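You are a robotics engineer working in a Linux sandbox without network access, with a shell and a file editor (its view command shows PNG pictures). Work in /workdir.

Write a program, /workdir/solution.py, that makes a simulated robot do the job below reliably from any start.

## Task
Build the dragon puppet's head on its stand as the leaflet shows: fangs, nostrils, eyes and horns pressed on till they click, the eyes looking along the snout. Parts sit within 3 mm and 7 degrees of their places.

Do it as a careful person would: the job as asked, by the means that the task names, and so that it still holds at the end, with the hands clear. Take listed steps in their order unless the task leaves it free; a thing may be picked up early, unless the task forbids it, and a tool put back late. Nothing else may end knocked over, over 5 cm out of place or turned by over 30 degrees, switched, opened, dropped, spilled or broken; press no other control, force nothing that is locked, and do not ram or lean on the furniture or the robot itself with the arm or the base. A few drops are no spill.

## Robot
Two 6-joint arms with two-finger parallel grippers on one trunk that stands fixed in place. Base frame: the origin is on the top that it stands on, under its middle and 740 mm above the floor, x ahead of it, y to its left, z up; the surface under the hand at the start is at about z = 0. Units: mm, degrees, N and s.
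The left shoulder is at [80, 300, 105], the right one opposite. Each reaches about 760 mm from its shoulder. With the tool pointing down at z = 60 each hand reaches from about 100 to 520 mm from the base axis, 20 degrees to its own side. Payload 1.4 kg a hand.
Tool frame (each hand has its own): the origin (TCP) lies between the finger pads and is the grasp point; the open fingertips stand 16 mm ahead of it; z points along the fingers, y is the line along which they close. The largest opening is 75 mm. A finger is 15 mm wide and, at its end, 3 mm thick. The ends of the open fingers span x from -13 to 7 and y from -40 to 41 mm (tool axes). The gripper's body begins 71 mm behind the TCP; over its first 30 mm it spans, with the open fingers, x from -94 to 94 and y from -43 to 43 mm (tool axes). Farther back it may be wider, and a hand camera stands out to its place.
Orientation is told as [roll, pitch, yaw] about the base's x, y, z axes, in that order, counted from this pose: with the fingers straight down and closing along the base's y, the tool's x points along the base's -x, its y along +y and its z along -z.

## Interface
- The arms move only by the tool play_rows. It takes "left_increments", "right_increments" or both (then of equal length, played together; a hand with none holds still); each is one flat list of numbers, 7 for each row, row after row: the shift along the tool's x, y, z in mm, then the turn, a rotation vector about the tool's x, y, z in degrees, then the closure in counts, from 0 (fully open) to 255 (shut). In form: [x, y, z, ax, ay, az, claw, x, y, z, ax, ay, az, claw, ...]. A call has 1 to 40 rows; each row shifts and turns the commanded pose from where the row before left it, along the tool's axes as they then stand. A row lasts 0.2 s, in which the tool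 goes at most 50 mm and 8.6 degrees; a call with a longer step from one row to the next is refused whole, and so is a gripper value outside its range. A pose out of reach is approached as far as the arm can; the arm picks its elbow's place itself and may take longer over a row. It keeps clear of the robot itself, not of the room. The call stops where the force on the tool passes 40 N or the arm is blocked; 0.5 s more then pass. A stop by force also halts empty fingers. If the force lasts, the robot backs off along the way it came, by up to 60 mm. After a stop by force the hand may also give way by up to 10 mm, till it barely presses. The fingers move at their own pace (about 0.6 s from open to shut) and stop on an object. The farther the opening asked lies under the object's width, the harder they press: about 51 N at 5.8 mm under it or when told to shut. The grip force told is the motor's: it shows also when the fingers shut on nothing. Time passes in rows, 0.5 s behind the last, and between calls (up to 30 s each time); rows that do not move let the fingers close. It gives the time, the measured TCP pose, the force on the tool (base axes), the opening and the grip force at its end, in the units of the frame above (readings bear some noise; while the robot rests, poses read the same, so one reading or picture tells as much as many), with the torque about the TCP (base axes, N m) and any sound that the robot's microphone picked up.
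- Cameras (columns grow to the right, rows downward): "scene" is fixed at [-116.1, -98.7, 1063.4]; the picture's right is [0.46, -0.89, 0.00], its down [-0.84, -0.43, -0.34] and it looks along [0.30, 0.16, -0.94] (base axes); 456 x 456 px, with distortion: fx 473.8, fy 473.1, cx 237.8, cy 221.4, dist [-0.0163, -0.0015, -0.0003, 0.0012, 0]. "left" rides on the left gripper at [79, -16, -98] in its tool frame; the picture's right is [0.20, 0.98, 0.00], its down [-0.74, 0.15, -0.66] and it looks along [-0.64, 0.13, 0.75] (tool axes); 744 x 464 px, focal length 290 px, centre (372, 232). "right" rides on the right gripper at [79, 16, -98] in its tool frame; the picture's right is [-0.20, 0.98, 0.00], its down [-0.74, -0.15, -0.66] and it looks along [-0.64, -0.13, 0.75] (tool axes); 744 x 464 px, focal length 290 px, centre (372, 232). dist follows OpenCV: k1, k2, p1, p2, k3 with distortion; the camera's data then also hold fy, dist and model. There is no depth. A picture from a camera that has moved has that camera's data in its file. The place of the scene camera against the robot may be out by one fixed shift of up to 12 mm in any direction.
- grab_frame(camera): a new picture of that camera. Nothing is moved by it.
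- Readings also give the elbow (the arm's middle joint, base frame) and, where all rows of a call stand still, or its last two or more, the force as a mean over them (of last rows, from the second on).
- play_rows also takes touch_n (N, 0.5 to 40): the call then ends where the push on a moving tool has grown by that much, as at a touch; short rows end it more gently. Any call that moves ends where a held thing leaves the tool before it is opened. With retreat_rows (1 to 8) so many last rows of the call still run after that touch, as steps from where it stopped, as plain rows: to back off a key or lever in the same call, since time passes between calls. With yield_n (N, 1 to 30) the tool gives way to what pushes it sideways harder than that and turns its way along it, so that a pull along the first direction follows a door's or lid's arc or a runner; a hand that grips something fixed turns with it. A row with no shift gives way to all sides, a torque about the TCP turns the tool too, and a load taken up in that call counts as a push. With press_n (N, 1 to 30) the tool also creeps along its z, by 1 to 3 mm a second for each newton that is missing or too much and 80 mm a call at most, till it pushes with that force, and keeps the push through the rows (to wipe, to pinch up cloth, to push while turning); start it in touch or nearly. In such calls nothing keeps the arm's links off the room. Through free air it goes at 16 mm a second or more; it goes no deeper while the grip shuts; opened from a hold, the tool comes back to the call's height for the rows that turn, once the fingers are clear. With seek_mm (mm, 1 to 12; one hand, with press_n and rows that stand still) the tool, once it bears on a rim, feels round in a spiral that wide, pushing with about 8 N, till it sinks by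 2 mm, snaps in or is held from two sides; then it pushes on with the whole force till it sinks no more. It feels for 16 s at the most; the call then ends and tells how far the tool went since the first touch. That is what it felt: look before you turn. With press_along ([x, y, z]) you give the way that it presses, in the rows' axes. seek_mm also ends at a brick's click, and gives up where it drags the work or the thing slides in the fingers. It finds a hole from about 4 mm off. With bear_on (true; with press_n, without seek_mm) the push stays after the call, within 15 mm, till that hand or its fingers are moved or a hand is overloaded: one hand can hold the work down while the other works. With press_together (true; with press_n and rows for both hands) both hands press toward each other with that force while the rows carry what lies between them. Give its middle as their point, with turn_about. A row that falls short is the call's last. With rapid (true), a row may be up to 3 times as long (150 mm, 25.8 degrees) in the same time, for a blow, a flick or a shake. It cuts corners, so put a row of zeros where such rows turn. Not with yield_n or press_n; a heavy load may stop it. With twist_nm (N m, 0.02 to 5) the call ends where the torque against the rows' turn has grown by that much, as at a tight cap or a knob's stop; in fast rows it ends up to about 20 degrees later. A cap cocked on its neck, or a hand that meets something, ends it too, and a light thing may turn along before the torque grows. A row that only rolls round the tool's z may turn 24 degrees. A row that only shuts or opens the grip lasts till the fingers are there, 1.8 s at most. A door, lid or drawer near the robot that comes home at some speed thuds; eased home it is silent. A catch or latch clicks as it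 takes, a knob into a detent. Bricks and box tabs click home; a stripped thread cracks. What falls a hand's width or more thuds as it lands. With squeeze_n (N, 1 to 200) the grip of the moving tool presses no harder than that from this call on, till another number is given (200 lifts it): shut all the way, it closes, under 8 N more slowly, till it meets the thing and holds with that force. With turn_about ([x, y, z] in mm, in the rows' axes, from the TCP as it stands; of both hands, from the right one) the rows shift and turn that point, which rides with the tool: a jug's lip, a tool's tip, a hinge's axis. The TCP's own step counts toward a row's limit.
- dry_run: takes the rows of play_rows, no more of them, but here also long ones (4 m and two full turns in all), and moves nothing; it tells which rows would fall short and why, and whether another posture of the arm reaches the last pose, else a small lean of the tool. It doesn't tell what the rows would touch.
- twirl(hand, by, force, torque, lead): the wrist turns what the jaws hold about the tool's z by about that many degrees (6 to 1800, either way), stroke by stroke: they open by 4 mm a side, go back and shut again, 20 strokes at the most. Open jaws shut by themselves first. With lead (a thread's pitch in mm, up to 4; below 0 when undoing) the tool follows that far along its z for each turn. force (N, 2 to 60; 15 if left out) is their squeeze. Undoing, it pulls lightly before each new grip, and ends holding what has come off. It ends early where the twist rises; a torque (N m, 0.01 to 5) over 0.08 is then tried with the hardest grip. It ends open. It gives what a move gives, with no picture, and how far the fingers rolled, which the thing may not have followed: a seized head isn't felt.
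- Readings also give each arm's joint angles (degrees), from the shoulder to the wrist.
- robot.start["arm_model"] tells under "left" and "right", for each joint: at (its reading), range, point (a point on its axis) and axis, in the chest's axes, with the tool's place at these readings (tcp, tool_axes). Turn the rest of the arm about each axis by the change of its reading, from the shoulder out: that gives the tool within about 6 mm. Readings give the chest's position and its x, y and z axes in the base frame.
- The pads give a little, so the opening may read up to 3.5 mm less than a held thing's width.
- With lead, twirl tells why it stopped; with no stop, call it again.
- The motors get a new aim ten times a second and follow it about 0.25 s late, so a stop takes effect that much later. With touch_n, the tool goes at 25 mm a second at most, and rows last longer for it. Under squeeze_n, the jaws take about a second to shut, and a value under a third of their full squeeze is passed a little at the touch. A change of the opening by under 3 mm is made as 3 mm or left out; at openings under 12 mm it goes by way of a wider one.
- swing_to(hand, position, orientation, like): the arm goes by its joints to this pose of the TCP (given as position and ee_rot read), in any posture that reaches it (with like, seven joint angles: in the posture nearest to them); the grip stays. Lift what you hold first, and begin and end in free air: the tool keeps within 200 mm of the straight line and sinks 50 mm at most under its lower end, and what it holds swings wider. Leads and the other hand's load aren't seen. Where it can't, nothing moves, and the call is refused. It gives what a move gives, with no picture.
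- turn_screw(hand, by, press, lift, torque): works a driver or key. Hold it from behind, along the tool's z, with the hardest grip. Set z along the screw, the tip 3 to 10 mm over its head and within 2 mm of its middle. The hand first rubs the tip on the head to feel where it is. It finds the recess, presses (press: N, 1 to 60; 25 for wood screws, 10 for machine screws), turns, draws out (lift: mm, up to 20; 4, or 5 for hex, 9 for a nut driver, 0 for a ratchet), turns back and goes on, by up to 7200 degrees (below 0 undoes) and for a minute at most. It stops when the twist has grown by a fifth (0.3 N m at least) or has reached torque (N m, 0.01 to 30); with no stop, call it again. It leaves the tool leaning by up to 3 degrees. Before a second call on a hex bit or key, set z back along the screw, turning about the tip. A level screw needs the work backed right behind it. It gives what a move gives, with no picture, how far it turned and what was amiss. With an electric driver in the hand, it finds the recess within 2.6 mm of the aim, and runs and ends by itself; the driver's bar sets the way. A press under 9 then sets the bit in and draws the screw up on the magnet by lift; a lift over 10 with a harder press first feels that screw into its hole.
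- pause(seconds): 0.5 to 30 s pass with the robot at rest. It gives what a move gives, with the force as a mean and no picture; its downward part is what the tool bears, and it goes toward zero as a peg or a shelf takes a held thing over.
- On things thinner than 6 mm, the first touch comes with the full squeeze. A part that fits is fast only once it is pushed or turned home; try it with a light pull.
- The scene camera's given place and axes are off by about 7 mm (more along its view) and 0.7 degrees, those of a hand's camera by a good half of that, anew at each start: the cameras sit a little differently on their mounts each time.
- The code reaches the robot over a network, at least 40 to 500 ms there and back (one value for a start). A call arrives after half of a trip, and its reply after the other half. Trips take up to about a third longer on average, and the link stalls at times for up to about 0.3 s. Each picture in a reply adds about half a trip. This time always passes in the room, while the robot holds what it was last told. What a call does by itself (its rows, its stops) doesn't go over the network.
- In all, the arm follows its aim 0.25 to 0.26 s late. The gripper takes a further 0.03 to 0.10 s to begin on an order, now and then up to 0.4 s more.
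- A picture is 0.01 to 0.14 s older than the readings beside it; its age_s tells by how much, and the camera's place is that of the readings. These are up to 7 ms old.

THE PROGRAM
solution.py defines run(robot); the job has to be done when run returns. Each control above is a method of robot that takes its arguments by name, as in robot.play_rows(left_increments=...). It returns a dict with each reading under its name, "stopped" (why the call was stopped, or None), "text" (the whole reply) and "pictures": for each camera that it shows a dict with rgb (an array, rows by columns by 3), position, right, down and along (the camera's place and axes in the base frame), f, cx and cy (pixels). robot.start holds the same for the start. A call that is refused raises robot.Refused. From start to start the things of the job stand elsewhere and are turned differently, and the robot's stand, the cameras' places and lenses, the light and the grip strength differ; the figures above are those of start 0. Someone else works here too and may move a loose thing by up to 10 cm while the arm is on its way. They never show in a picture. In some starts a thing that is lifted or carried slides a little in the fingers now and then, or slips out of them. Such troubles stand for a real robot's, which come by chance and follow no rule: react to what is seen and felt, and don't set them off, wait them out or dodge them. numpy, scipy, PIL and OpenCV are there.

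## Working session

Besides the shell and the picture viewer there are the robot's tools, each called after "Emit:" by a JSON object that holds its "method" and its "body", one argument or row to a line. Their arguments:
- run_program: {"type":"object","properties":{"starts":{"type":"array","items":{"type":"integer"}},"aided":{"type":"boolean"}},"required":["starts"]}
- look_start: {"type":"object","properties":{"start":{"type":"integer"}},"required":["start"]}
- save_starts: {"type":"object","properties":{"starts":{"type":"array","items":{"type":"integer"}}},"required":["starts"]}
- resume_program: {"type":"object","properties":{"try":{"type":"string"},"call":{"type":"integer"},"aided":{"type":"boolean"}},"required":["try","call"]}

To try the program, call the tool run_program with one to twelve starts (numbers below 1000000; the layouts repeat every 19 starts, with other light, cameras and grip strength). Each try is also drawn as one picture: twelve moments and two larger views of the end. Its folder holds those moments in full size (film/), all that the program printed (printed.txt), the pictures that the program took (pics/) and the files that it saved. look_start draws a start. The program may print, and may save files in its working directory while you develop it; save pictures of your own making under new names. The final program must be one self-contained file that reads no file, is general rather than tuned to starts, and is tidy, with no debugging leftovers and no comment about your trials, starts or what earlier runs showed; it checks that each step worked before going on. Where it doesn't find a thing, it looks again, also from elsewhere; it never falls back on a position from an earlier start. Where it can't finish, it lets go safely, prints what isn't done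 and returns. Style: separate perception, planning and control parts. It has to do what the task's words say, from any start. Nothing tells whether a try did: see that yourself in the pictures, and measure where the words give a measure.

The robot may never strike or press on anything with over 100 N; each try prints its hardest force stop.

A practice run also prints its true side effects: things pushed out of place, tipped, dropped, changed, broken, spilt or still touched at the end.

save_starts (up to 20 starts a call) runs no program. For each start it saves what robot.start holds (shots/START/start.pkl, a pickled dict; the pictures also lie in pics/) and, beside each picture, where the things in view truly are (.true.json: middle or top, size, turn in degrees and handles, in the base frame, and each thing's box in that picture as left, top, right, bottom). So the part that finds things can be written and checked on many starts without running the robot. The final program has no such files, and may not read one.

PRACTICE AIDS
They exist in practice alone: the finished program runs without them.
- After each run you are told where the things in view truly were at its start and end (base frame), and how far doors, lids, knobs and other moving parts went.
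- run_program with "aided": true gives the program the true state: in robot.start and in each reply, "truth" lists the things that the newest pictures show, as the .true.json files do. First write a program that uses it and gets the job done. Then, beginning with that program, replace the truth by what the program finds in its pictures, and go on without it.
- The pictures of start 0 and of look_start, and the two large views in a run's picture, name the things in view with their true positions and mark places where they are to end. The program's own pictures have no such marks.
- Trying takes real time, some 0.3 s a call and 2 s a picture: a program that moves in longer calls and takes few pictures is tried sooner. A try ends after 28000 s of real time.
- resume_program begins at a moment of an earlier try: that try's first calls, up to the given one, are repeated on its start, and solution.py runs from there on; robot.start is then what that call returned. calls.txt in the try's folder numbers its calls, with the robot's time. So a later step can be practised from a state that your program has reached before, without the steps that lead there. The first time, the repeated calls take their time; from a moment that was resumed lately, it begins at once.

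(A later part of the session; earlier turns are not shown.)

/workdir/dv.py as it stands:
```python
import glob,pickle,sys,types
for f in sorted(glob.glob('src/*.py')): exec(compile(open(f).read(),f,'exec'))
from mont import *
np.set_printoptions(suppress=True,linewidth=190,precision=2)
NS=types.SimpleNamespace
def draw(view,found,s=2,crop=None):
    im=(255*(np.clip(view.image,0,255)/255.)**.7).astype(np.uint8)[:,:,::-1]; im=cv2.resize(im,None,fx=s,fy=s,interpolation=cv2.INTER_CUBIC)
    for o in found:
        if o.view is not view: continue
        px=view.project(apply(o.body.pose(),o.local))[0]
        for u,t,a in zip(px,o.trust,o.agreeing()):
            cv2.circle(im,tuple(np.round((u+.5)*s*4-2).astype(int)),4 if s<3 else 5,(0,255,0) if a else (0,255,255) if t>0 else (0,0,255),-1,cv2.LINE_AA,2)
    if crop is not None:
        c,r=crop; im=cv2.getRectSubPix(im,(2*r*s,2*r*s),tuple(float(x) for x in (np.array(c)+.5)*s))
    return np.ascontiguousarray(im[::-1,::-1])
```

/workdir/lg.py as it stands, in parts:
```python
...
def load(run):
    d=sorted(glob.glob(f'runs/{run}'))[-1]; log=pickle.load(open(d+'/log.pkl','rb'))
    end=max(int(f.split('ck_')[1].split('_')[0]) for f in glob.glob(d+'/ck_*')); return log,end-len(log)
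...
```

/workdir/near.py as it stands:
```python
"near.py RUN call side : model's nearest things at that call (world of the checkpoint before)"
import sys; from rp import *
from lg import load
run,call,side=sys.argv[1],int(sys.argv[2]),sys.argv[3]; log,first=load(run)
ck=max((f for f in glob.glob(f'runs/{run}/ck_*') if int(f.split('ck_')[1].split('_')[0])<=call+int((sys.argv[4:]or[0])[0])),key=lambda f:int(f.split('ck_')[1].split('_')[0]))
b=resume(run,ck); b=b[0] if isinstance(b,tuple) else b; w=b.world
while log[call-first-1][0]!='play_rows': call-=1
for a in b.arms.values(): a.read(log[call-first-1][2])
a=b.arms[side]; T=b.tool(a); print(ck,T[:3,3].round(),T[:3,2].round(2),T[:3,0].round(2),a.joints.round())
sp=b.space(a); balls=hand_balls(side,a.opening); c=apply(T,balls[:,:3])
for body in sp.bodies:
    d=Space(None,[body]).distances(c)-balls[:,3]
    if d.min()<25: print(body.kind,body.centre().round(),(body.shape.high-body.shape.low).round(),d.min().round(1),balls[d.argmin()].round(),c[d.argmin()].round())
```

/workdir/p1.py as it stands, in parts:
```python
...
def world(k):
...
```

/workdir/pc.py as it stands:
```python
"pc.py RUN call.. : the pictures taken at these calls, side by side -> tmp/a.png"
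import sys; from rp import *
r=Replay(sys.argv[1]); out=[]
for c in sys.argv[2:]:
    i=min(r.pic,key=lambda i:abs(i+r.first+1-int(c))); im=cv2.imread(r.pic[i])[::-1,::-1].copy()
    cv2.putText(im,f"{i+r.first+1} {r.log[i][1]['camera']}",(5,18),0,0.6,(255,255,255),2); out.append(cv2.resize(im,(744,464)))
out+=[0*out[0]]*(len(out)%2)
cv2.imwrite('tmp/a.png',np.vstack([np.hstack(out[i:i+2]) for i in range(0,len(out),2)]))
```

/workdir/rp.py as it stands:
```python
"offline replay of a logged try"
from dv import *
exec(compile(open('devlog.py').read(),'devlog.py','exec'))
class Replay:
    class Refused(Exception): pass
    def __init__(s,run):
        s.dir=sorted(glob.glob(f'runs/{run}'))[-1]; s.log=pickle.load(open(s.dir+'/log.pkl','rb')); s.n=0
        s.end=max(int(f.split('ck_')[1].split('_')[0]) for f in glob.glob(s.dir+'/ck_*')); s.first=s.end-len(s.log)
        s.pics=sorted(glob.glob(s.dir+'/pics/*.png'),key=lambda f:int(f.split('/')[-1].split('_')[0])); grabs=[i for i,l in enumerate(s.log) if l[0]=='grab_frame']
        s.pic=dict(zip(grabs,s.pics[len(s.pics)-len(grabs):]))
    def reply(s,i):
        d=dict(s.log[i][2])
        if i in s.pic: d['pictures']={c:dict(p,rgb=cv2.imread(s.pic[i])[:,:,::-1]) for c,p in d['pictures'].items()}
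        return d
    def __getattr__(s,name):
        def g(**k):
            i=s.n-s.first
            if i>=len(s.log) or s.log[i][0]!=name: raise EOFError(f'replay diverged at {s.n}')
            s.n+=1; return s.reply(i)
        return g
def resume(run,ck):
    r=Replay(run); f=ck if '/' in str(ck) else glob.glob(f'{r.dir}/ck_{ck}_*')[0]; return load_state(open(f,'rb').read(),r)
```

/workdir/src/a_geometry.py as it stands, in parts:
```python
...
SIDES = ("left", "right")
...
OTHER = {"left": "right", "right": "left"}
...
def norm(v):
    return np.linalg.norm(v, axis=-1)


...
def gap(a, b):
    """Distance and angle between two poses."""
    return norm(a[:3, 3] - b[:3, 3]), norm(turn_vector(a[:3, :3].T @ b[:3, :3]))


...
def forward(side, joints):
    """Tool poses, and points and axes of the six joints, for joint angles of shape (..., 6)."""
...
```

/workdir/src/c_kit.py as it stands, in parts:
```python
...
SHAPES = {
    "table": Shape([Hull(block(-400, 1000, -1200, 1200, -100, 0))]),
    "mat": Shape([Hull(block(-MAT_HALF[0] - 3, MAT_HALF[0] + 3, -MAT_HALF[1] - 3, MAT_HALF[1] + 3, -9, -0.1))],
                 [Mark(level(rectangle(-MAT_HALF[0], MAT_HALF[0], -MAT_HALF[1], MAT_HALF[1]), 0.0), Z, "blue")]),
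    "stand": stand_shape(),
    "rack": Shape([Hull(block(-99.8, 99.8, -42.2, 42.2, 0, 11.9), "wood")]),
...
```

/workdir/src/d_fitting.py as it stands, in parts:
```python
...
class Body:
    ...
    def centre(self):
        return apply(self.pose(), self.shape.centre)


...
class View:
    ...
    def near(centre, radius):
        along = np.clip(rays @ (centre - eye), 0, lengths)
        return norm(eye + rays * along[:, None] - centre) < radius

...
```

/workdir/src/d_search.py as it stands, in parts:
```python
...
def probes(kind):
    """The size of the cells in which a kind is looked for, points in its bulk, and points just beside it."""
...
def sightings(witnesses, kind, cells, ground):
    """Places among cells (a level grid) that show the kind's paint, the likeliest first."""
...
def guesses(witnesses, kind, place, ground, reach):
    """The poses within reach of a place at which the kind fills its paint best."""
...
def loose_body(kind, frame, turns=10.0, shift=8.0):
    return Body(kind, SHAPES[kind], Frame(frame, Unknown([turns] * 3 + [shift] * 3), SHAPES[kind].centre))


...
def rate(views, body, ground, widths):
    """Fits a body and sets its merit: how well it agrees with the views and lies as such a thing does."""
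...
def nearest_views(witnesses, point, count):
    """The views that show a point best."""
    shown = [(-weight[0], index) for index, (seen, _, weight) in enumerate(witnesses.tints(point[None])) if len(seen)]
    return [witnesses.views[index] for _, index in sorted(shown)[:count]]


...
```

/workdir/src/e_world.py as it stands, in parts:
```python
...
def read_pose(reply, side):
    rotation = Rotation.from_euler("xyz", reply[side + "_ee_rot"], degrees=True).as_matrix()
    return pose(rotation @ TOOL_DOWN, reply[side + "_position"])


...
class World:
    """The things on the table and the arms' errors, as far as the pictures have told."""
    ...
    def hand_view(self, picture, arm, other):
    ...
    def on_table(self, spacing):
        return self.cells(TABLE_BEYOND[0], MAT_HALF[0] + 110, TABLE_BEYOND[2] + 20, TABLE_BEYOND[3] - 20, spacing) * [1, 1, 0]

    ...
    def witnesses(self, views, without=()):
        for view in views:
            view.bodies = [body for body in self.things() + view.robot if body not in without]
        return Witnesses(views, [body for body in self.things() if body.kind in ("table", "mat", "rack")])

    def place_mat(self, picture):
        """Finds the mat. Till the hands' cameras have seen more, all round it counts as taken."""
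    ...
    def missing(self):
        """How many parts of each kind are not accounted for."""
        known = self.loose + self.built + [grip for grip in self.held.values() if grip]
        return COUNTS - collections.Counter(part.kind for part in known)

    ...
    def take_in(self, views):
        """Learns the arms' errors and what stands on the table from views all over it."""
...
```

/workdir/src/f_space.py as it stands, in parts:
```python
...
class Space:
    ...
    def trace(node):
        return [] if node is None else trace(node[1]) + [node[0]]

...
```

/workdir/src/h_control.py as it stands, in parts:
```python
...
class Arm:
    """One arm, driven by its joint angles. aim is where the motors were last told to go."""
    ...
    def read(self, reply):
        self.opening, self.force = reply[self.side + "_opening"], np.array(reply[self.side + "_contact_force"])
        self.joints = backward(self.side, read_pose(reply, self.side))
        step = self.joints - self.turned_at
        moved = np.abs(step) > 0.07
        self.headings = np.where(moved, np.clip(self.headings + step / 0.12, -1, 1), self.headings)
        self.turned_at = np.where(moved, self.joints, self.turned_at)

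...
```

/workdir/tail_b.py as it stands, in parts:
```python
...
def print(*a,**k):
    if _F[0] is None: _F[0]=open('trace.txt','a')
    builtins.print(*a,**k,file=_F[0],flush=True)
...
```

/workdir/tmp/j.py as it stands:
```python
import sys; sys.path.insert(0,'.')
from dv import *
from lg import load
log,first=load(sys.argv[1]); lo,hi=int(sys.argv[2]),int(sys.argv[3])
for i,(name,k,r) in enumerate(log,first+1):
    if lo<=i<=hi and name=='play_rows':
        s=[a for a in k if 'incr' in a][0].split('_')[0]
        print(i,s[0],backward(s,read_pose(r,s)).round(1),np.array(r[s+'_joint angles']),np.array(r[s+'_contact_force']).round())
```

```bash
cd /workdir
cat devlog.py | head -70; cat s1.py
```

```text
import pickle,io,base64,zlib,os,traceback
np.set_printoptions(suppress=True,linewidth=190,precision=2)
class Recorder:
    def __init__(s,robot,n=0): s._r=robot; s.start=robot.start; s.Refused=robot.Refused; s.log=[]; s.n=n
    def __getattr__(s,name):
        f=getattr(s._r,name)
        def g(**k):
            d=f(**k); s.n+=1; s.log.append((name,k,{a:(b if a!='pictures' else {c:{x:y for x,y in p.items() if x!='rgb'} for c,p in b.items()}) for a,b in d.items()})); return d
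        return g
def _named():
    d={k:v for k,v in globals().items() if isinstance(v,(type,Shape))}
    d.update({'S'+k:v for k,v in SHAPES.items()}); d.update({f'T{k}':v for k,v in enumerate(SEATS)}); return d
def dump_state(b,extra=None):
    ids={id(v):k for k,v in _named().items()}; ids[id(b.rig.robot)]='robot'
    class P(pickle.Pickler):
        def persistent_id(s,o): return ids.get(id(o))
    f=io.BytesIO(); P(f).dump((b,extra,b.rig.robot.n,RANDOM.bit_generator.state)); return zlib.compress(f.getvalue())
def load_state(data,robot):
    d=_named(); d['robot']=robot
    class U(pickle.Unpickler):
        def persistent_load(s,k): return d[k]
    b,extra,n,rs=U(io.BytesIO(zlib.decompress(data))).load(); robot.n=n; RANDOM.bit_generator.state=rs; return b,extra
def checkpoint(b,name,extra=None): open(f'ck_{b.rig.robot.n}_{name}.bin','wb').write(dump_state(b,extra))
def overlay(view,found,centre,r,s,text=''):
    im=(255*(np.clip(view.image,0,255)/255.)**.7).astype(np.uint8)[:,:,::-1]
    c=np.clip(np.round(centre),r,view.size-r).astype(int); im=cv2.resize(im[c[1]-r:c[1]+r,c[0]-r:c[0]+r],(s,s),interpolation=cv2.INTER_CUBIC); k=s/(2*r)
    for o in found:
        if o.view is not view: continue
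        px=view.project(apply(o.body.pose(),o.local))[0]
        for u,t,a in zip(px,o.trust,o.agreeing()):
            cv2.circle(im,tuple(np.round(((u-c+r+.5)*k-.5)*4).astype(int)),3,(0,255,0) if a else (0,255,255) if t>0 else (0,0,255),-1,cv2.LINE_AA,2)
    im=np.ascontiguousarray(im[::-1,::-1]); cv2.putText(im,text,(3,12),0,.42,(255,255,255),1,cv2.LINE_AA); return im
def say(b,*a): print(f'[{b.rig.robot.n}]',*a)
def instrument(b):
    fit=World.fit
    def f(w,views,bodies,*a,**k):
        found=fit(w,views,bodies,*a,**k); n=b.rig.robot.n
        for i,v in enumerate(views):
            if getattr(v,'shown',0): continue
            v.shown=1; t=(v.loads+bodies)[0]; px,d=v.project(t.centre()); r=int(np.clip(v.focal/max(d,30)*(t.shape.radius*1.1+14),40,230))
            ag=' '.join(f'{o.body.kind[:3]}{agreement([o])*100:.0f}' for o in found if o.view is v)
            cv2.imwrite(f'ov_{n:04d}_{i}.jpg',overlay(v,found,px,r,330,f'{n} {v.tool.errors.side[0]} {ag}'))
        return found
    World.fit=f
def begin(robot):
    r=Recorder(robot)
    if 'STATE' in globals(): b,extra=load_state(base64.b64decode(STATE),r)
    else: b,extra=Builder(r),None
    instrument(b); return b,extra
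def guarded(f):
    def run(robot):
        b,extra=begin(robot); t=time.process_time()
        try: f(b,extra)
        except Exception: print(traceback.format_exc()[-900:]); print(b.rig.robot.log[-1][2]['text'][:600] if b.rig.robot.log else '')
        finally:
            checkpoint(b,'end'); pickle.dump(b.rig.robot.log,open('log.pkl','wb')); print('cpu',round(time.process_time()-t),'calls',b.rig.robot.n)
    return run
from dv import *
import json
def load(k):
    st,sc,sh=pickle.load(open(sorted(glob.glob(f'runs/*_start{k}/survey.pkl'))[-1],'rb'))
    w=World(st); w.place_mat(st['pictures']['scene'])
    vs=[w.hand_view(r['pictures'][s],NS(**a[s]),NS(**a[OTHER[s]])) for r,s,a in sh]
    return w,vs
def truths(k):
    out={}
    for f in glob.glob(f'shots/{k%19}/pics/*.true.json'):
        for t in json.load(open(f))['things']: out[tuple(t['centre'])]=(t['name'].split()[-1],t)
    return list(out.values())
if __name__=='__main__':
  for k in map(int,sys.argv[1:]):
    w,vs=load(k); t=time.time(); w.take_in(vs); m=w.mat.pose(); off=m[:3,3]-[350,[t for n,t in truths(k) if n=="crest"][0]["centre"][1]+240,9]
    T=truths(k); s=''
    for b in w.loose:
        c=[(norm(b.centre()-off-t_['centre']),t_) for n,t_ in T if n==b.kind]; d,tt=min(c,key=lambda o:o[0]) if c else (99,None)
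        tilt=angle_between(b.pose()[:3,2],Z)
        s+=f" {b.kind[:3]}{b.merit*100:.0f}"+(f"[{(b.centre()-off).round()}]" if d>12 else f"(d{d:.0f})" if d>3.5 else '')+(f"(tilt {tilt:.0f}/{tt['tilt']})" if d<12 and abs(tilt-tt['tilt'])>7 and b.kind!='pin' else '')
    print(k,f'{time.time()-t:.0f}s',len(w.loose),[f'{b.kind[:2]}{b.merit:.2f}' for b in w.landmarks[1:]],s,'MISSING',[(kd,n-sum(b.kind==kd for b in w.loose)) for kd,n in COUNTS.items() if sum(b.kind==kd for b in w.loose)<n])
    print('    blocks',*[f'{(b.pose()[:3,3]-m[:3,3])[:2].round()}{(b.shape.high-b.shape.low).round()}' for b in w.blocks])
    for v in vs: v.image=None
    pickle.dump(dict(off=off,err={s:[u.value for u in e.unknowns] for s,e in w.errors.items()},mat=m,land=[(b.kind,b.pose()) for b in w.landmarks[1:]],loose=[(b.kind,b.pose()) for b in w.loose],blocks=[(b.shape.points,b.pose()) for b in w.blocks]),open(f'tmp/w{k}.pkl','wb'))
def restore(k):
    w,vs=load(k); d=pickle.load(open(f'tmp/w{k}.pkl','rb'))
    for s,e in w.errors.items():
        for u,v in zip(e.unknowns,d['err'][s]): u.value=v
    w.mat.frame.nominal=d['mat']; w.balance(vs)
    w.landmarks+=[loose_body(kd,p) for kd,p in d['land']]; w.loose=[loose_body(kd,p) for kd,p in d['loose']]; w.stand=[b for b in w.landmarks if b.kind=='stand'][0]
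    w.witnesses(vs); adjust(vs,w.landmarks[:1]+w.loose,[v.tool.play for v in vs],(4,2.5))
    return w,vs,d['off']
```

```bash
cd /workdir && cat > sv.py <<'E'
"sv.py RUN.. : the survey of a logged try, done anew offline"
import sys,json; from rp import *
def survey_views(run):
    r=Replay(run); cks=sorted(glob.glob(r.dir+'/ck_*'),key=lambda f:int(f.split('ck_')[1].split('_')[0])); n=int(cks[0].split('ck_')[1].split('_')[0])
    old=resume(run,cks[0])[0]; first=r.log[0][2]
    def pic(c):
        j=json.load(open(f'{r.dir}/pics/000_{c}.json')); return dict(j,rgb=cv2.imread(f'{r.dir}/pics/000_{c}.png')[:,:,::-1])
    start=dict(first,pictures={c:pic(c) for c in ('left','right','scene')})
    w=World(start)
    for s in SIDES: w.errors[s].mount=old.world.errors[s].mount
    w.place_mat(start['pictures']['scene']); arms={s:Arm(None,s,first) for s in SIDES}; views=[]
    for i in range(n):
        d=r.reply(i)
        if r.log[i][0]=='play_rows':
            for a in arms.values(): a.read(d)
        else: s=r.log[i][1]['camera']; views.append(w.hand_view(d['pictures'][s],arms[s],arms[OTHER[s]]))
    return w,views
if __name__=='__main__':
    for run in sys.argv[1:]:
        w,views=survey_views(run); t=time.time(); w.take_in(views)
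        print(run,f'{time.time()-t:.0f}s',*[f'{b.kind[:3]}{b.merit*100:.0f}' for b in w.landmarks[1:]+w.loose],dict(w.missing()))
E
export OMP_NUM_THREADS=1 OPENBLAS_NUM_THREADS=1; cat > tmp/k.py <<'E'
import sys; sys.path.insert(0,'.')
from sv import *
import dv
run,kind=sys.argv[1:3]
w,views=survey_views(run); w.take_in(views); print(dict(w.missing()))
w.loose=[b for b in w.loose if b.kind!=kind and (kind!='skull')]
wit=w.witnesses(views)
for p in sightings(wit,kind,w.on_table(5),w.ground):
    print('sight',p.round())
    for f in guesses(wit,kind,p,w.ground,6+0.5*SHAPES[kind].radius):
        b=loose_body(kind,f); vs=nearest_views(wit,b.centre(),7); c=b.centre()
        first=max(6.0, 2.4 * probes(kind)[0]); rate(vs,b,w.ground,np.geomspace(first, 2.5, 3 + (first > 8)))
        print('   ',c.round(),f[:3,0].round(1),f[:3,2].round(1),len(vs),'->',b.centre().round(),round(b.merit,2))
E
python3 tmp/k.py 025_start3 skull & python3 tmp/k.py 025_start13 eye > tmp/o13; wait; cat tmp/o13 | cut -c1-90 | head -30; python3 lg.py 025_start13 1 60 eye | head -5
```

```text
{}
sight [415. 352.   9.]
    [425. 382.  40.] [0. 1. 0.] [ 0.8 -0.   0.6] 7 -> [416. 382.  50.] 0.26
    [435. 382.  44.] [0. 1. 0.] [-0.3  0.   1. ] 7 -> [433. 384.  44.] 0.57
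    [435. 382.  44.] [0. 1. 0.] [-0.6  0.   0.8] 7 -> [435. 384.  42.] 0.35
    [435. 392.  45.] [-0.1  1.   0. ] [ 0.3  0.  -1. ] 7 -> [432. 384.  46.] 0.24
    [435. 392.  41.] [0. 1. 0.] [0. 0. 1.] 7 -> [433. 384.  44.] 0.57
    [435. 392.  49.] [-0.1  1.   0. ] [-0.  0. -1.] 7 -> [433. 384.  45.] 0.25
    [425. 372.  46.] [-0.2 -1.   0. ] [-0.6  0.1 -0.8] 7 -> [433. 382.  39.] -0.01
sight [440. 479.   9.]
    [430. 419.  44.] [0. 1. 0.] [-0.3  0.   1. ] 7 -> [433. 421.  44.] 0.26
    [430. 419.  41.] [0. 1. 0.] [0. 0. 1.] 7 -> [433. 420.  44.] 0.29
    [440. 419.  41.] [-0.1  1.   0. ] [-0.  0. -1.] 7 -> [438. 402.  39.] 0.17
    [430. 419.  44.] [0. 1. 0.] [-0.6  0.   0.8] 7 -> [431. 413.  46.] 0.2
    [420. 419.  44.] [-0.1  1.   0. ] [0.6 0.1 0.8] 7 -> [432. 414.  35.] 0.07
    [430. 429.  45.] [0. 1. 0.] [-0.3  0.  -1. ] 7 -> [433. 414.  46.] 0.22
    [440. 419.  40.] [-0.1  1.   0. ] [-0.8 -0.1  0.6] 7 -> [435. 402.  45.] 0.09
sight [320. 277.   9.]
    [340. 277.  41.] [-0. -1.  0.] [ 0. -0. -1.] 6 -> [339. 279.  29.] 0.16
    [340. 277.  45.] [-0. -1.  0.] [ 0.3 -0.  -1. ] 6 -> [340. 289.  30.] 0.16
    [350. 277.  53.] [-1.  -0.2  0. ] [-0.1  0.8 -0.6] 6 -> [350. 279.  46.] 0.11
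    [370. 317.  45.] [-0.9 -0.4  0. ] [-0.3  0.7 -0.6] 6 -> [369. 317.  49.] 0.04
    [350. 307.  45.] [-1.   0.1  0. ] [-0.1 -0.8 -0.6] 6 -> [343. 307.  50.] 0.05
    [340. 277.  45.] [-0. -1.  0.] [-0.3  0.  -1. ] 6 -> [337. 276.  42.] 0.04
    [370. 297.  46.] [-1.  -0.3  0. ] [-0.2  0.6 -0.8] 6 -> [356. 288.  40.] -0.06
{'eye': 1}
sight [ 351. -184.    9.]
    [ 351. -184.   22.] [ 1. -0.  0.] [0. 0. 1.] 7 -> [ 352. -185.   23.] 0.64
    [ 354. -184.   22.] [-0.1  0.3  0.9] [ 0.3 -0.9  0.3] 7 -> [ 352. -184.   24.] 0.33
    [ 351. -184.   22.] [ 0.3 -0.9  0. ] [ 0. -0. -1.] 7 -> [ 352. -185.   18.] 0.32
    [ 351. -184.   22.] [-0.2  0.7  0.7] [-0.2  0.7 -0.7] 7 -> [ 351. -184.   21.] 0.26
    [ 351. -184.   22.] [-0.  -0.3  0.9] [0.1 0.9 0.3] 7 -> [ 352. -185.   22.] 0.33
    [ 351. -184.   21.] [0.  0.2 1. ] [ 0.1  1.  -0.2] 7 -> [ 351. -184.   21.] 0.24
    [ 351. -184.   21.] [-0.1  0.1  1. ] [-0.7  0.7 -0.2] 7 -> [ 352. -184.   21.] 0.28
sight [ 158. -207.    0.]
    [ 161. -204.   13.] [-0.4 -0.9  0. ] [-0. -0. -1.] 5 -> [ 159. -205.    9.] 0.21
    [ 161. -207.   13.] [ 0.  -0.7  0.7] [ 0.  -0.7 -0.7] 5 -> [ 159. -205.   11.] 0.24
    [ 161. -204.   12.] [0.1 0.1 1. ] [ 0.8  0.5 -0.2] 5 -> [ 160. -206.    9.] 0.07
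    [ 161. -207.   13.] [-0.3 -0.6  0.7] [-0.3 -0.6 -0.7] 5 -> [ 159. -206.   11.] 0.26
    [ 158. -204.   13.] [-0.  -0.3  0.9] [0.1 0.9 0.3] 5 -> [ 159. -206.   14.] 0.21
    [ 161. -204.   13.] [-0.3 -0.2  0.9] [0.8 0.5 0.3] 5 -> [ 159. -205.   14.] 0.21
    [ 161. -204.   12.] [0.1 0.1 1. ] [ 0.6  0.8 -0.2] 5 -> [ 159. -205.   11.] 0.09
sight [583. 305.   0.]
    [592. 311.  13.] [ 0.1 -0.3  0.9] [-0.2  0.9  0.3] 2 -> [589. 306.  13.] 0.05
    [595. 311.  13.] [ 0.  -0.3  0.9] [-0.1  0.9  0.3] 2 -> [595. 309.  16.] 0.04
    [595. 308.  13.] [0.7 0.2 0.7] [ 0.7  0.2 -0.7] 2 -> [599. 305.  13.] 0.09
    [595. 302.  12.] [ 0.1 -0.1  1. ] [ 0.6 -0.8 -0.2] 2 -> [598. 304.  13.] 0.04
    [592. 311.  13.] [ 0.6 -0.8  0. ] [ 0. -0. -1.] 2 -> [600. 309.  18.] 0.0
    [595. 308.  13.] [ 0.6 -0.3  0.7] [ 0.6 -0.3 -0.7] 2 -> [594. 309.   9.] -0.01
    [592. 305.  13.] [0.9 0.5 0. ] [0. 0. 1.] 2 -> [600. 300.   9.] 0.06
sight [  77. -508.    0.]
    [  86. -499.   13.] [-0.3  0.6  0.7] [-0.3  0.6 -0.7] 1 -> [  88. -493.   13.] 0.15
    [  71. -502.   12.] [-0.1  0.2  1. ] [-0.4  0.9 -0.2] 1 -> [  70. -501.   12.] 0.1
    [  68. -511.   13.] [-0.2  1.   0. ] [0. 0. 1.] 1 -> [  68. -512.   13.] 0.07
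    [  86. -499.   13.] [-1.  0.  0.] [-0.  0. -1.] 1 -> [  87. -496.   10.] 0.21
1 eye [ 357. -181.   22.]y169.0t0 [ 164. -199.   13.]y106.0t0
8 eye [ 357. -181.   22.]y169.0t0
12 eye [ 357. -181.   22.]y169.0t0 [ 164. -199.   13.]y106.0t0
16 eye [ 357. -181.   22.]y169.0t0
18 eye [ 357. -181.   22.]y169.0t0 [ 164. -199.   13.]y106.0t0
```

```bash
cd /workdir && export OMP_NUM_THREADS=1 OPENBLAS_NUM_THREADS=1; cat > tmp/k.py <<'E'
import sys; sys.path.insert(0,'.')
from rp import *
from lg import load
for d in sorted(glob.glob('runs/025_start*')):
    run=d[5:]; log,first=load(run); F={s:[] for s in SIDES}; E=[]
    for n,k,r in log:
        if n!='play_rows': continue
        key=[a for a in k if 'incr' in a][0]; s=key.split('_')[0]; rows=np.array(k[key]).reshape(-1,7)
        if norm(rows[:,:3]).sum()>150 and not r['stopped']: F[s].append(norm(np.array(r[s+'_contact_force'])))
        q=np.array(r[s+'_joint angles'])[[0,1,3,4,5,6]]; g=gap(forward(s,q)[0],read_pose(r,s)); E.append(g)
    cks=sorted(glob.glob(d+'/ck_*'),key=lambda f:int(f.split('ck_')[1].split('_')[0]))[:40:4]
    S=np.array([[a.friction.state for a in resume(run,c)[0].arms.values()] for c in cks]).reshape(-1,6,2)
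    print(run[9:],*[np.percentile(F[s] or [0],[50,95,100]).round(1) for s in SIDES],np.percentile(E,[50,99],axis=0).T.ravel().round(2),'droop',np.percentile(np.abs(S[...,0]),85,axis=0).round(1),'stic',np.median(S[...,1],0).round(2))
E
python3 tmp/k.py
```

```text
1 [1.2 3.4 4.6] [1.2 2.7 4.2] [0.4 0.8 0.1 0.2] droop [1.2 1.4 1.6 2.  0.5 1. ] stic [0.1 0.2 0.2 0.2 0.1 0.1]
10 [1.1 3.6 7.1] [1.1 3.5 5.3] [0.3 0.8 0.1 0.2] droop [0.4 0.4 0.7 0.6 0.4 0.3] stic [0.1 0.2 0.1 0.1 0.1 0.1]
13 [ 1.1  3.7 32. ] [1.1 4.8 8.3] [0.3 0.7 0.1 0.2] droop [0.7 1.4 2.3 1.9 0.4 0.9] stic [0.1 0.2 0.2 0.1 0.1 0.1]
15 [0. 0. 0.] [0. 0. 0.] [0.2 0.2 0.1 0.1] droop [0. 0. 0. 0. 0. 0.] stic [0.1 0.1 0.1 0.1 0.1 0.1]
16 [ 1.8 15.4 33.5] [1.5 2.3 2.5] [0.3 0.7 0.1 0.2] droop [10.8  2.5  1.8  3.2 33.8  8.4] stic [0.1 0.1 0.1 0.1 0.1 0.1]
17 [ 1.3  3.7 14.7] [1.2 4.  8.4] [0.3 0.8 0.1 0.2] droop [0.9 1.8 1.3 2.2 1.7 0.8] stic [0.1 0.1 0.1 0.1 0.1 0.1]
2 [1.1 2.7 6.1] [ 1.   3.6 10.7] [0.3 0.8 0.1 0.2] droop [0.6 0.7 0.5 0.7 0.6 0.4] stic [0.1 0.2 0.1 0.1 0.1 0.1]
3 [1.1 3.2 8.1] [1.1 3.2 6.8] [0.4 0.8 0.1 0.2] droop [0.4 0.9 0.6 0.3 0.4 0.3] stic [0.1 0.2 0.1 0.1 0.1 0.1]
5 [1.  3.1 7.1] [1.1 3.1 6.7] [0.4 0.8 0.1 0.2] droop [0.4 0.4 0.9 1.  0.2 0.2] stic [0.1 0.2 0.1 0.1 0.1 0.1]
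7 [ 1.1  2.7 14.7] [1.  3.8 9.3] [0.3 0.7 0.1 0.2] droop [0.2 0.4 0.4 0.5 0.6 0.3] stic [0.1 0.1 0.1 0.1 0.1 0.1]
8 [0. 0. 0.] [0. 0. 0.] [0.2 0.2 0.1 0.1] droop [0. 0. 0. 0. 0. 0.] stic [0.1 0.1 0.1 0.1 0.1 0.1]
9 [1.2 3.6 4.5] [ 1.2  6.2 33.3] [0.3 0.8 0.1 0.2] droop [0.5 0.7 1.  0.7 0.5 0.4] stic [0.1 0.2 0.2 0.1 0.1 0.1]
```

```bash
cd /workdir && cat > st.py <<'E'
"st.py BATCH : outcome of lowering per kind"
import sys,glob,re,collections
out=collections.defaultdict(list); msgs=collections.Counter()
for f in sorted(glob.glob(f'runs/{sys.argv[1]}_start*/trace.txt')):
    kind=None; w=''
    for l in open(f):
        m=re.match(r'\[\d+\] (\w+) (left|right) seat [\d.]+ lean \d+ (\d+)',l)
        if m: kind=m[1]; w=''
        if 'wiggled' in l: w='w'
        if 'lowered' in l: out[kind].append(f"{float(l.split('[')[2].split(']')[0].split()[2]):.0f}{w}")
        m=re.match(r'(\w+): (.*)',l)
        if m: msgs[m[1]+': '+re.sub('left|right','X',m[2])[:50]]+=1
for k,v in out.items(): print(k,*v)
print(*[f'{n}x {m};' for m,n in msgs.most_common()])
E
python3 st.py 025
```

```text
jaw 0 0 0 10w 0 0 0 -0 0 9w -0
tongue 1 -0 8w -1 0 -0 0
fang 1 6w 1 2 3 1 2 2 4w 1 -3 -4 -2 1 1w 4w 1 1 1 1w 1w 1w 7w 5w 1 1 3 4w 0 1 1 10w 15w 2w 1w 2 1 7w 2 3
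skull 17w 1 0 -0 0 -0 0 1 -1 14w
pin -2 -1 45w 0 -0w -1 44w 2w 2w
crest -0 -0w -1 8w 13w -0 -0w -1 14w 13w 15w 13w 1
nostril 0 4 1 0 1 7w 7w 6w 1 0 0 1 1 5w 5 0 -1 -2
eye 1 1 1 1w 1 1 1 2 -3 1 1 1 -1
ear 10w -0 -1 -0 -1 -0 -0 -0 -0 -1 -1 -0 -1
horn 1w 1 1 1 1 2w 1 -2 1 4 6w 1w 4
frill -1 -1 8w -1 -0
84x fang: the fang is not in the grip; 25x nostril: the nostril is not in the grip; 21x pin: the pin is not in the grip; 15x tongue: the tongue is not in the grip; 14x tongue: the X arm does not get there; 11x fang: the fang is not where it was; 10x jaw: play_rows was refused: row 1 steps farther than a ; 10x eye: the eye is not in the grip; 9x fang: the fang does not go in; 7x tongue: play_rows was refused: row 1 steps farther than a ; 7x fang: no clear path; 6x crest: the crest does not go in; 6x fang: the X arm does not get there; 4x nostril: the nostril does not go in; 4x TimeoutError: dev limit; 3x left_gripper_force: 0.1; 2x eye: the eye is not where it was; 2x right_gripper_force: 0.1; 2x jaw: the jaw does not go in; 2x tongue: the X arm was stopped: stopped in row 6 (X hand): ; 2x tongue: the X arm was stopped: stopped in row 7 (X hand): ; 2x left_gripper_force: 0.0; 2x right_opening: 3.1; 1x skull: the X arm was stopped: stopped in row 24 (X hand):; 1x skull: play_rows was refused: row 1 steps farther than a ; 1x skull: the skull does not go in; 1x nostril: there is no room for a hand to push; 1x ear: the ear does not go in; 1x tongue: the X arm was stopped: stopped in row 3 (X hand): ; 1x tongue: the X arm was stopped: stopped in row 9 (X hand): ; 1x tongue: the X arm was stopped: stopped in row 23 (X hand):; 1x tongue: the tongue does not go in; 1x skull: the skull is not in the grip; 1x t: 5.9; 1x left_position: [185.3, 447.1, 349.7]; 1x left_ee_rot: [-15.3, -41.9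, 61.5]; 1x left_contact_force: [0.3, -2.5, -3.9]; 1x left_moment: [0.27, 0.05, -0.05]; 1x left_opening: 71.6; 1x left_elbow: [24.2, 227.0, 349.1]; 1x right_position: [185.9, -628.2, 119.6]; 1x right_ee_rot: [-0.7, 0.3, -0.3]; 1x right_contact_force: [-1.2, 2.7, -1.2]; 1x right_moment: [-0.05, -0.02, 0.0]; 1x right_opening: 74.9; 1x right_elbow: [114.0, -402.0, 351.0]; 1x jaw: the X arm was stopped: stopped in row 14 (X hand):; 1x jaw: the X arm was stopped: stopped in row 16 (X hand):; 1x tongue: the X arm was stopped: stopped in row 5 (X hand): ; 1x pin: the pin does not go in; 1x frill: the frill does not go in; 1x t: 3611.8; 1x left_position: [257.5, 62.0, 125.9]; 1x left_ee_rot: [42.0, 19.9, -150.9]; 1x left_contact_force: [0.7, -0.2, 0.3]; 1x left_moment: [0.02, 0.0, 0.01]; 1x left_opening: 24.7; 1x left_elbow: [24.0, 394.0, 340.1]; 1x right_position: [374.3, -16.9, 203.4]; 1x right_ee_rot: [2.8, -26.2, -0.7]; 1x right_contact_force: [-1.3, -0.9, -0.9]; 1x right_moment: [0.0, -0.04, 0.03]; 1x right_gripper_force: 59.2; 1x horn: the X arm was stopped: stopped in row 6 (X hand): ; 1x skull: the skull is not where it was; 1x skull: no clear path; 1x horn: the horn does not go in; 1x tongue: the X arm was stopped: stopped in row 4 (X hand): ; 1x tongue: the tongue is not where it was; 1x fang: the X arm was stopped: stopped in row 1 (X hand): ; 1x fang: the fang is no longer there; 1x pin: play_rows was refused: row 1 steps farther than a ; 1x t: 4915.3; 1x left_position: [157.0, 570.9, 376.7]; 1x left_ee_rot: [-0.7, -55.6, 71.0]; 1x left_contact_force: [-0.3, -0.1, -0.3]; 1x left_moment: [-0.01, 0.04, 0.02]; 1x left_opening: 30.0; 1x left_elbow: [43.2, 250.9, 359.0]; 1x right_position: [414.1, -153.1, 67.0]; 1x right_ee_rot: [-5.6, -38.4, 94.1]; 1x right_contact_force: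 [0.3, 1.2, -0.5]; 1x right_moment: [0.04, -0.01, 0.02]; 1x right_gripper_force: 50.6; 1x t: 5.7; 1x left_position: [162.4, 537.5, 381.7]; 1x left_ee_rot: [2.0, -56.9, 63.7]; 1x left_contact_force: [1.2, -0.5, 2.9]; 1x left_moment: [-0.04, -0.02, 0.05]; 1x left_opening: 75.0; 1x left_elbow: [30.1, 231.2, 350.8]; 1x right_position: [397.9, -297.7, 124.3]; 1x right_ee_rot: [0.2, 1.6, -0.1]; 1x right_contact_force: [0.6, 0.7, -0.4]; 1x right_moment: [0.01, 0.0, -0.04]; 1x right_opening: 75.0; 1x right_elbow: [197.1, -299.0, 341.9]; 1x crest: the X arm was stopped: stopped in row 10 (X hand):; 1x crest: the X arm was stopped: stopped in row 28 (X hand):; 1x crest: the X arm was stopped: stopped in row 16 (X hand):; 1x crest: the crest is not in the grip; 1x t: 4003.2; 1x left_position: [159.7, 571.0, 374.2]; 1x left_ee_rot: [-0.2, -55.1, 70.0]; 1x left_contact_force: [0.2, 0.4, 0.2]; 1x left_moment: [-0.03, -0.02, -0.04]; 1x left_opening: 38.1; 1x left_elbow: [42.2, 252.0, 359.0]; 1x right_position: [134.5, -189.9, 45.8]; 1x right_ee_rot: [1.4, 21.6, -20.1]; 1x right_contact_force: [-0.4, -0.5, -0.6]; 1x right_moment: [0.0, -0.01, -0.01]; 1x right_opening: 21.9; 1x right_gripper_force: 55.3;
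```

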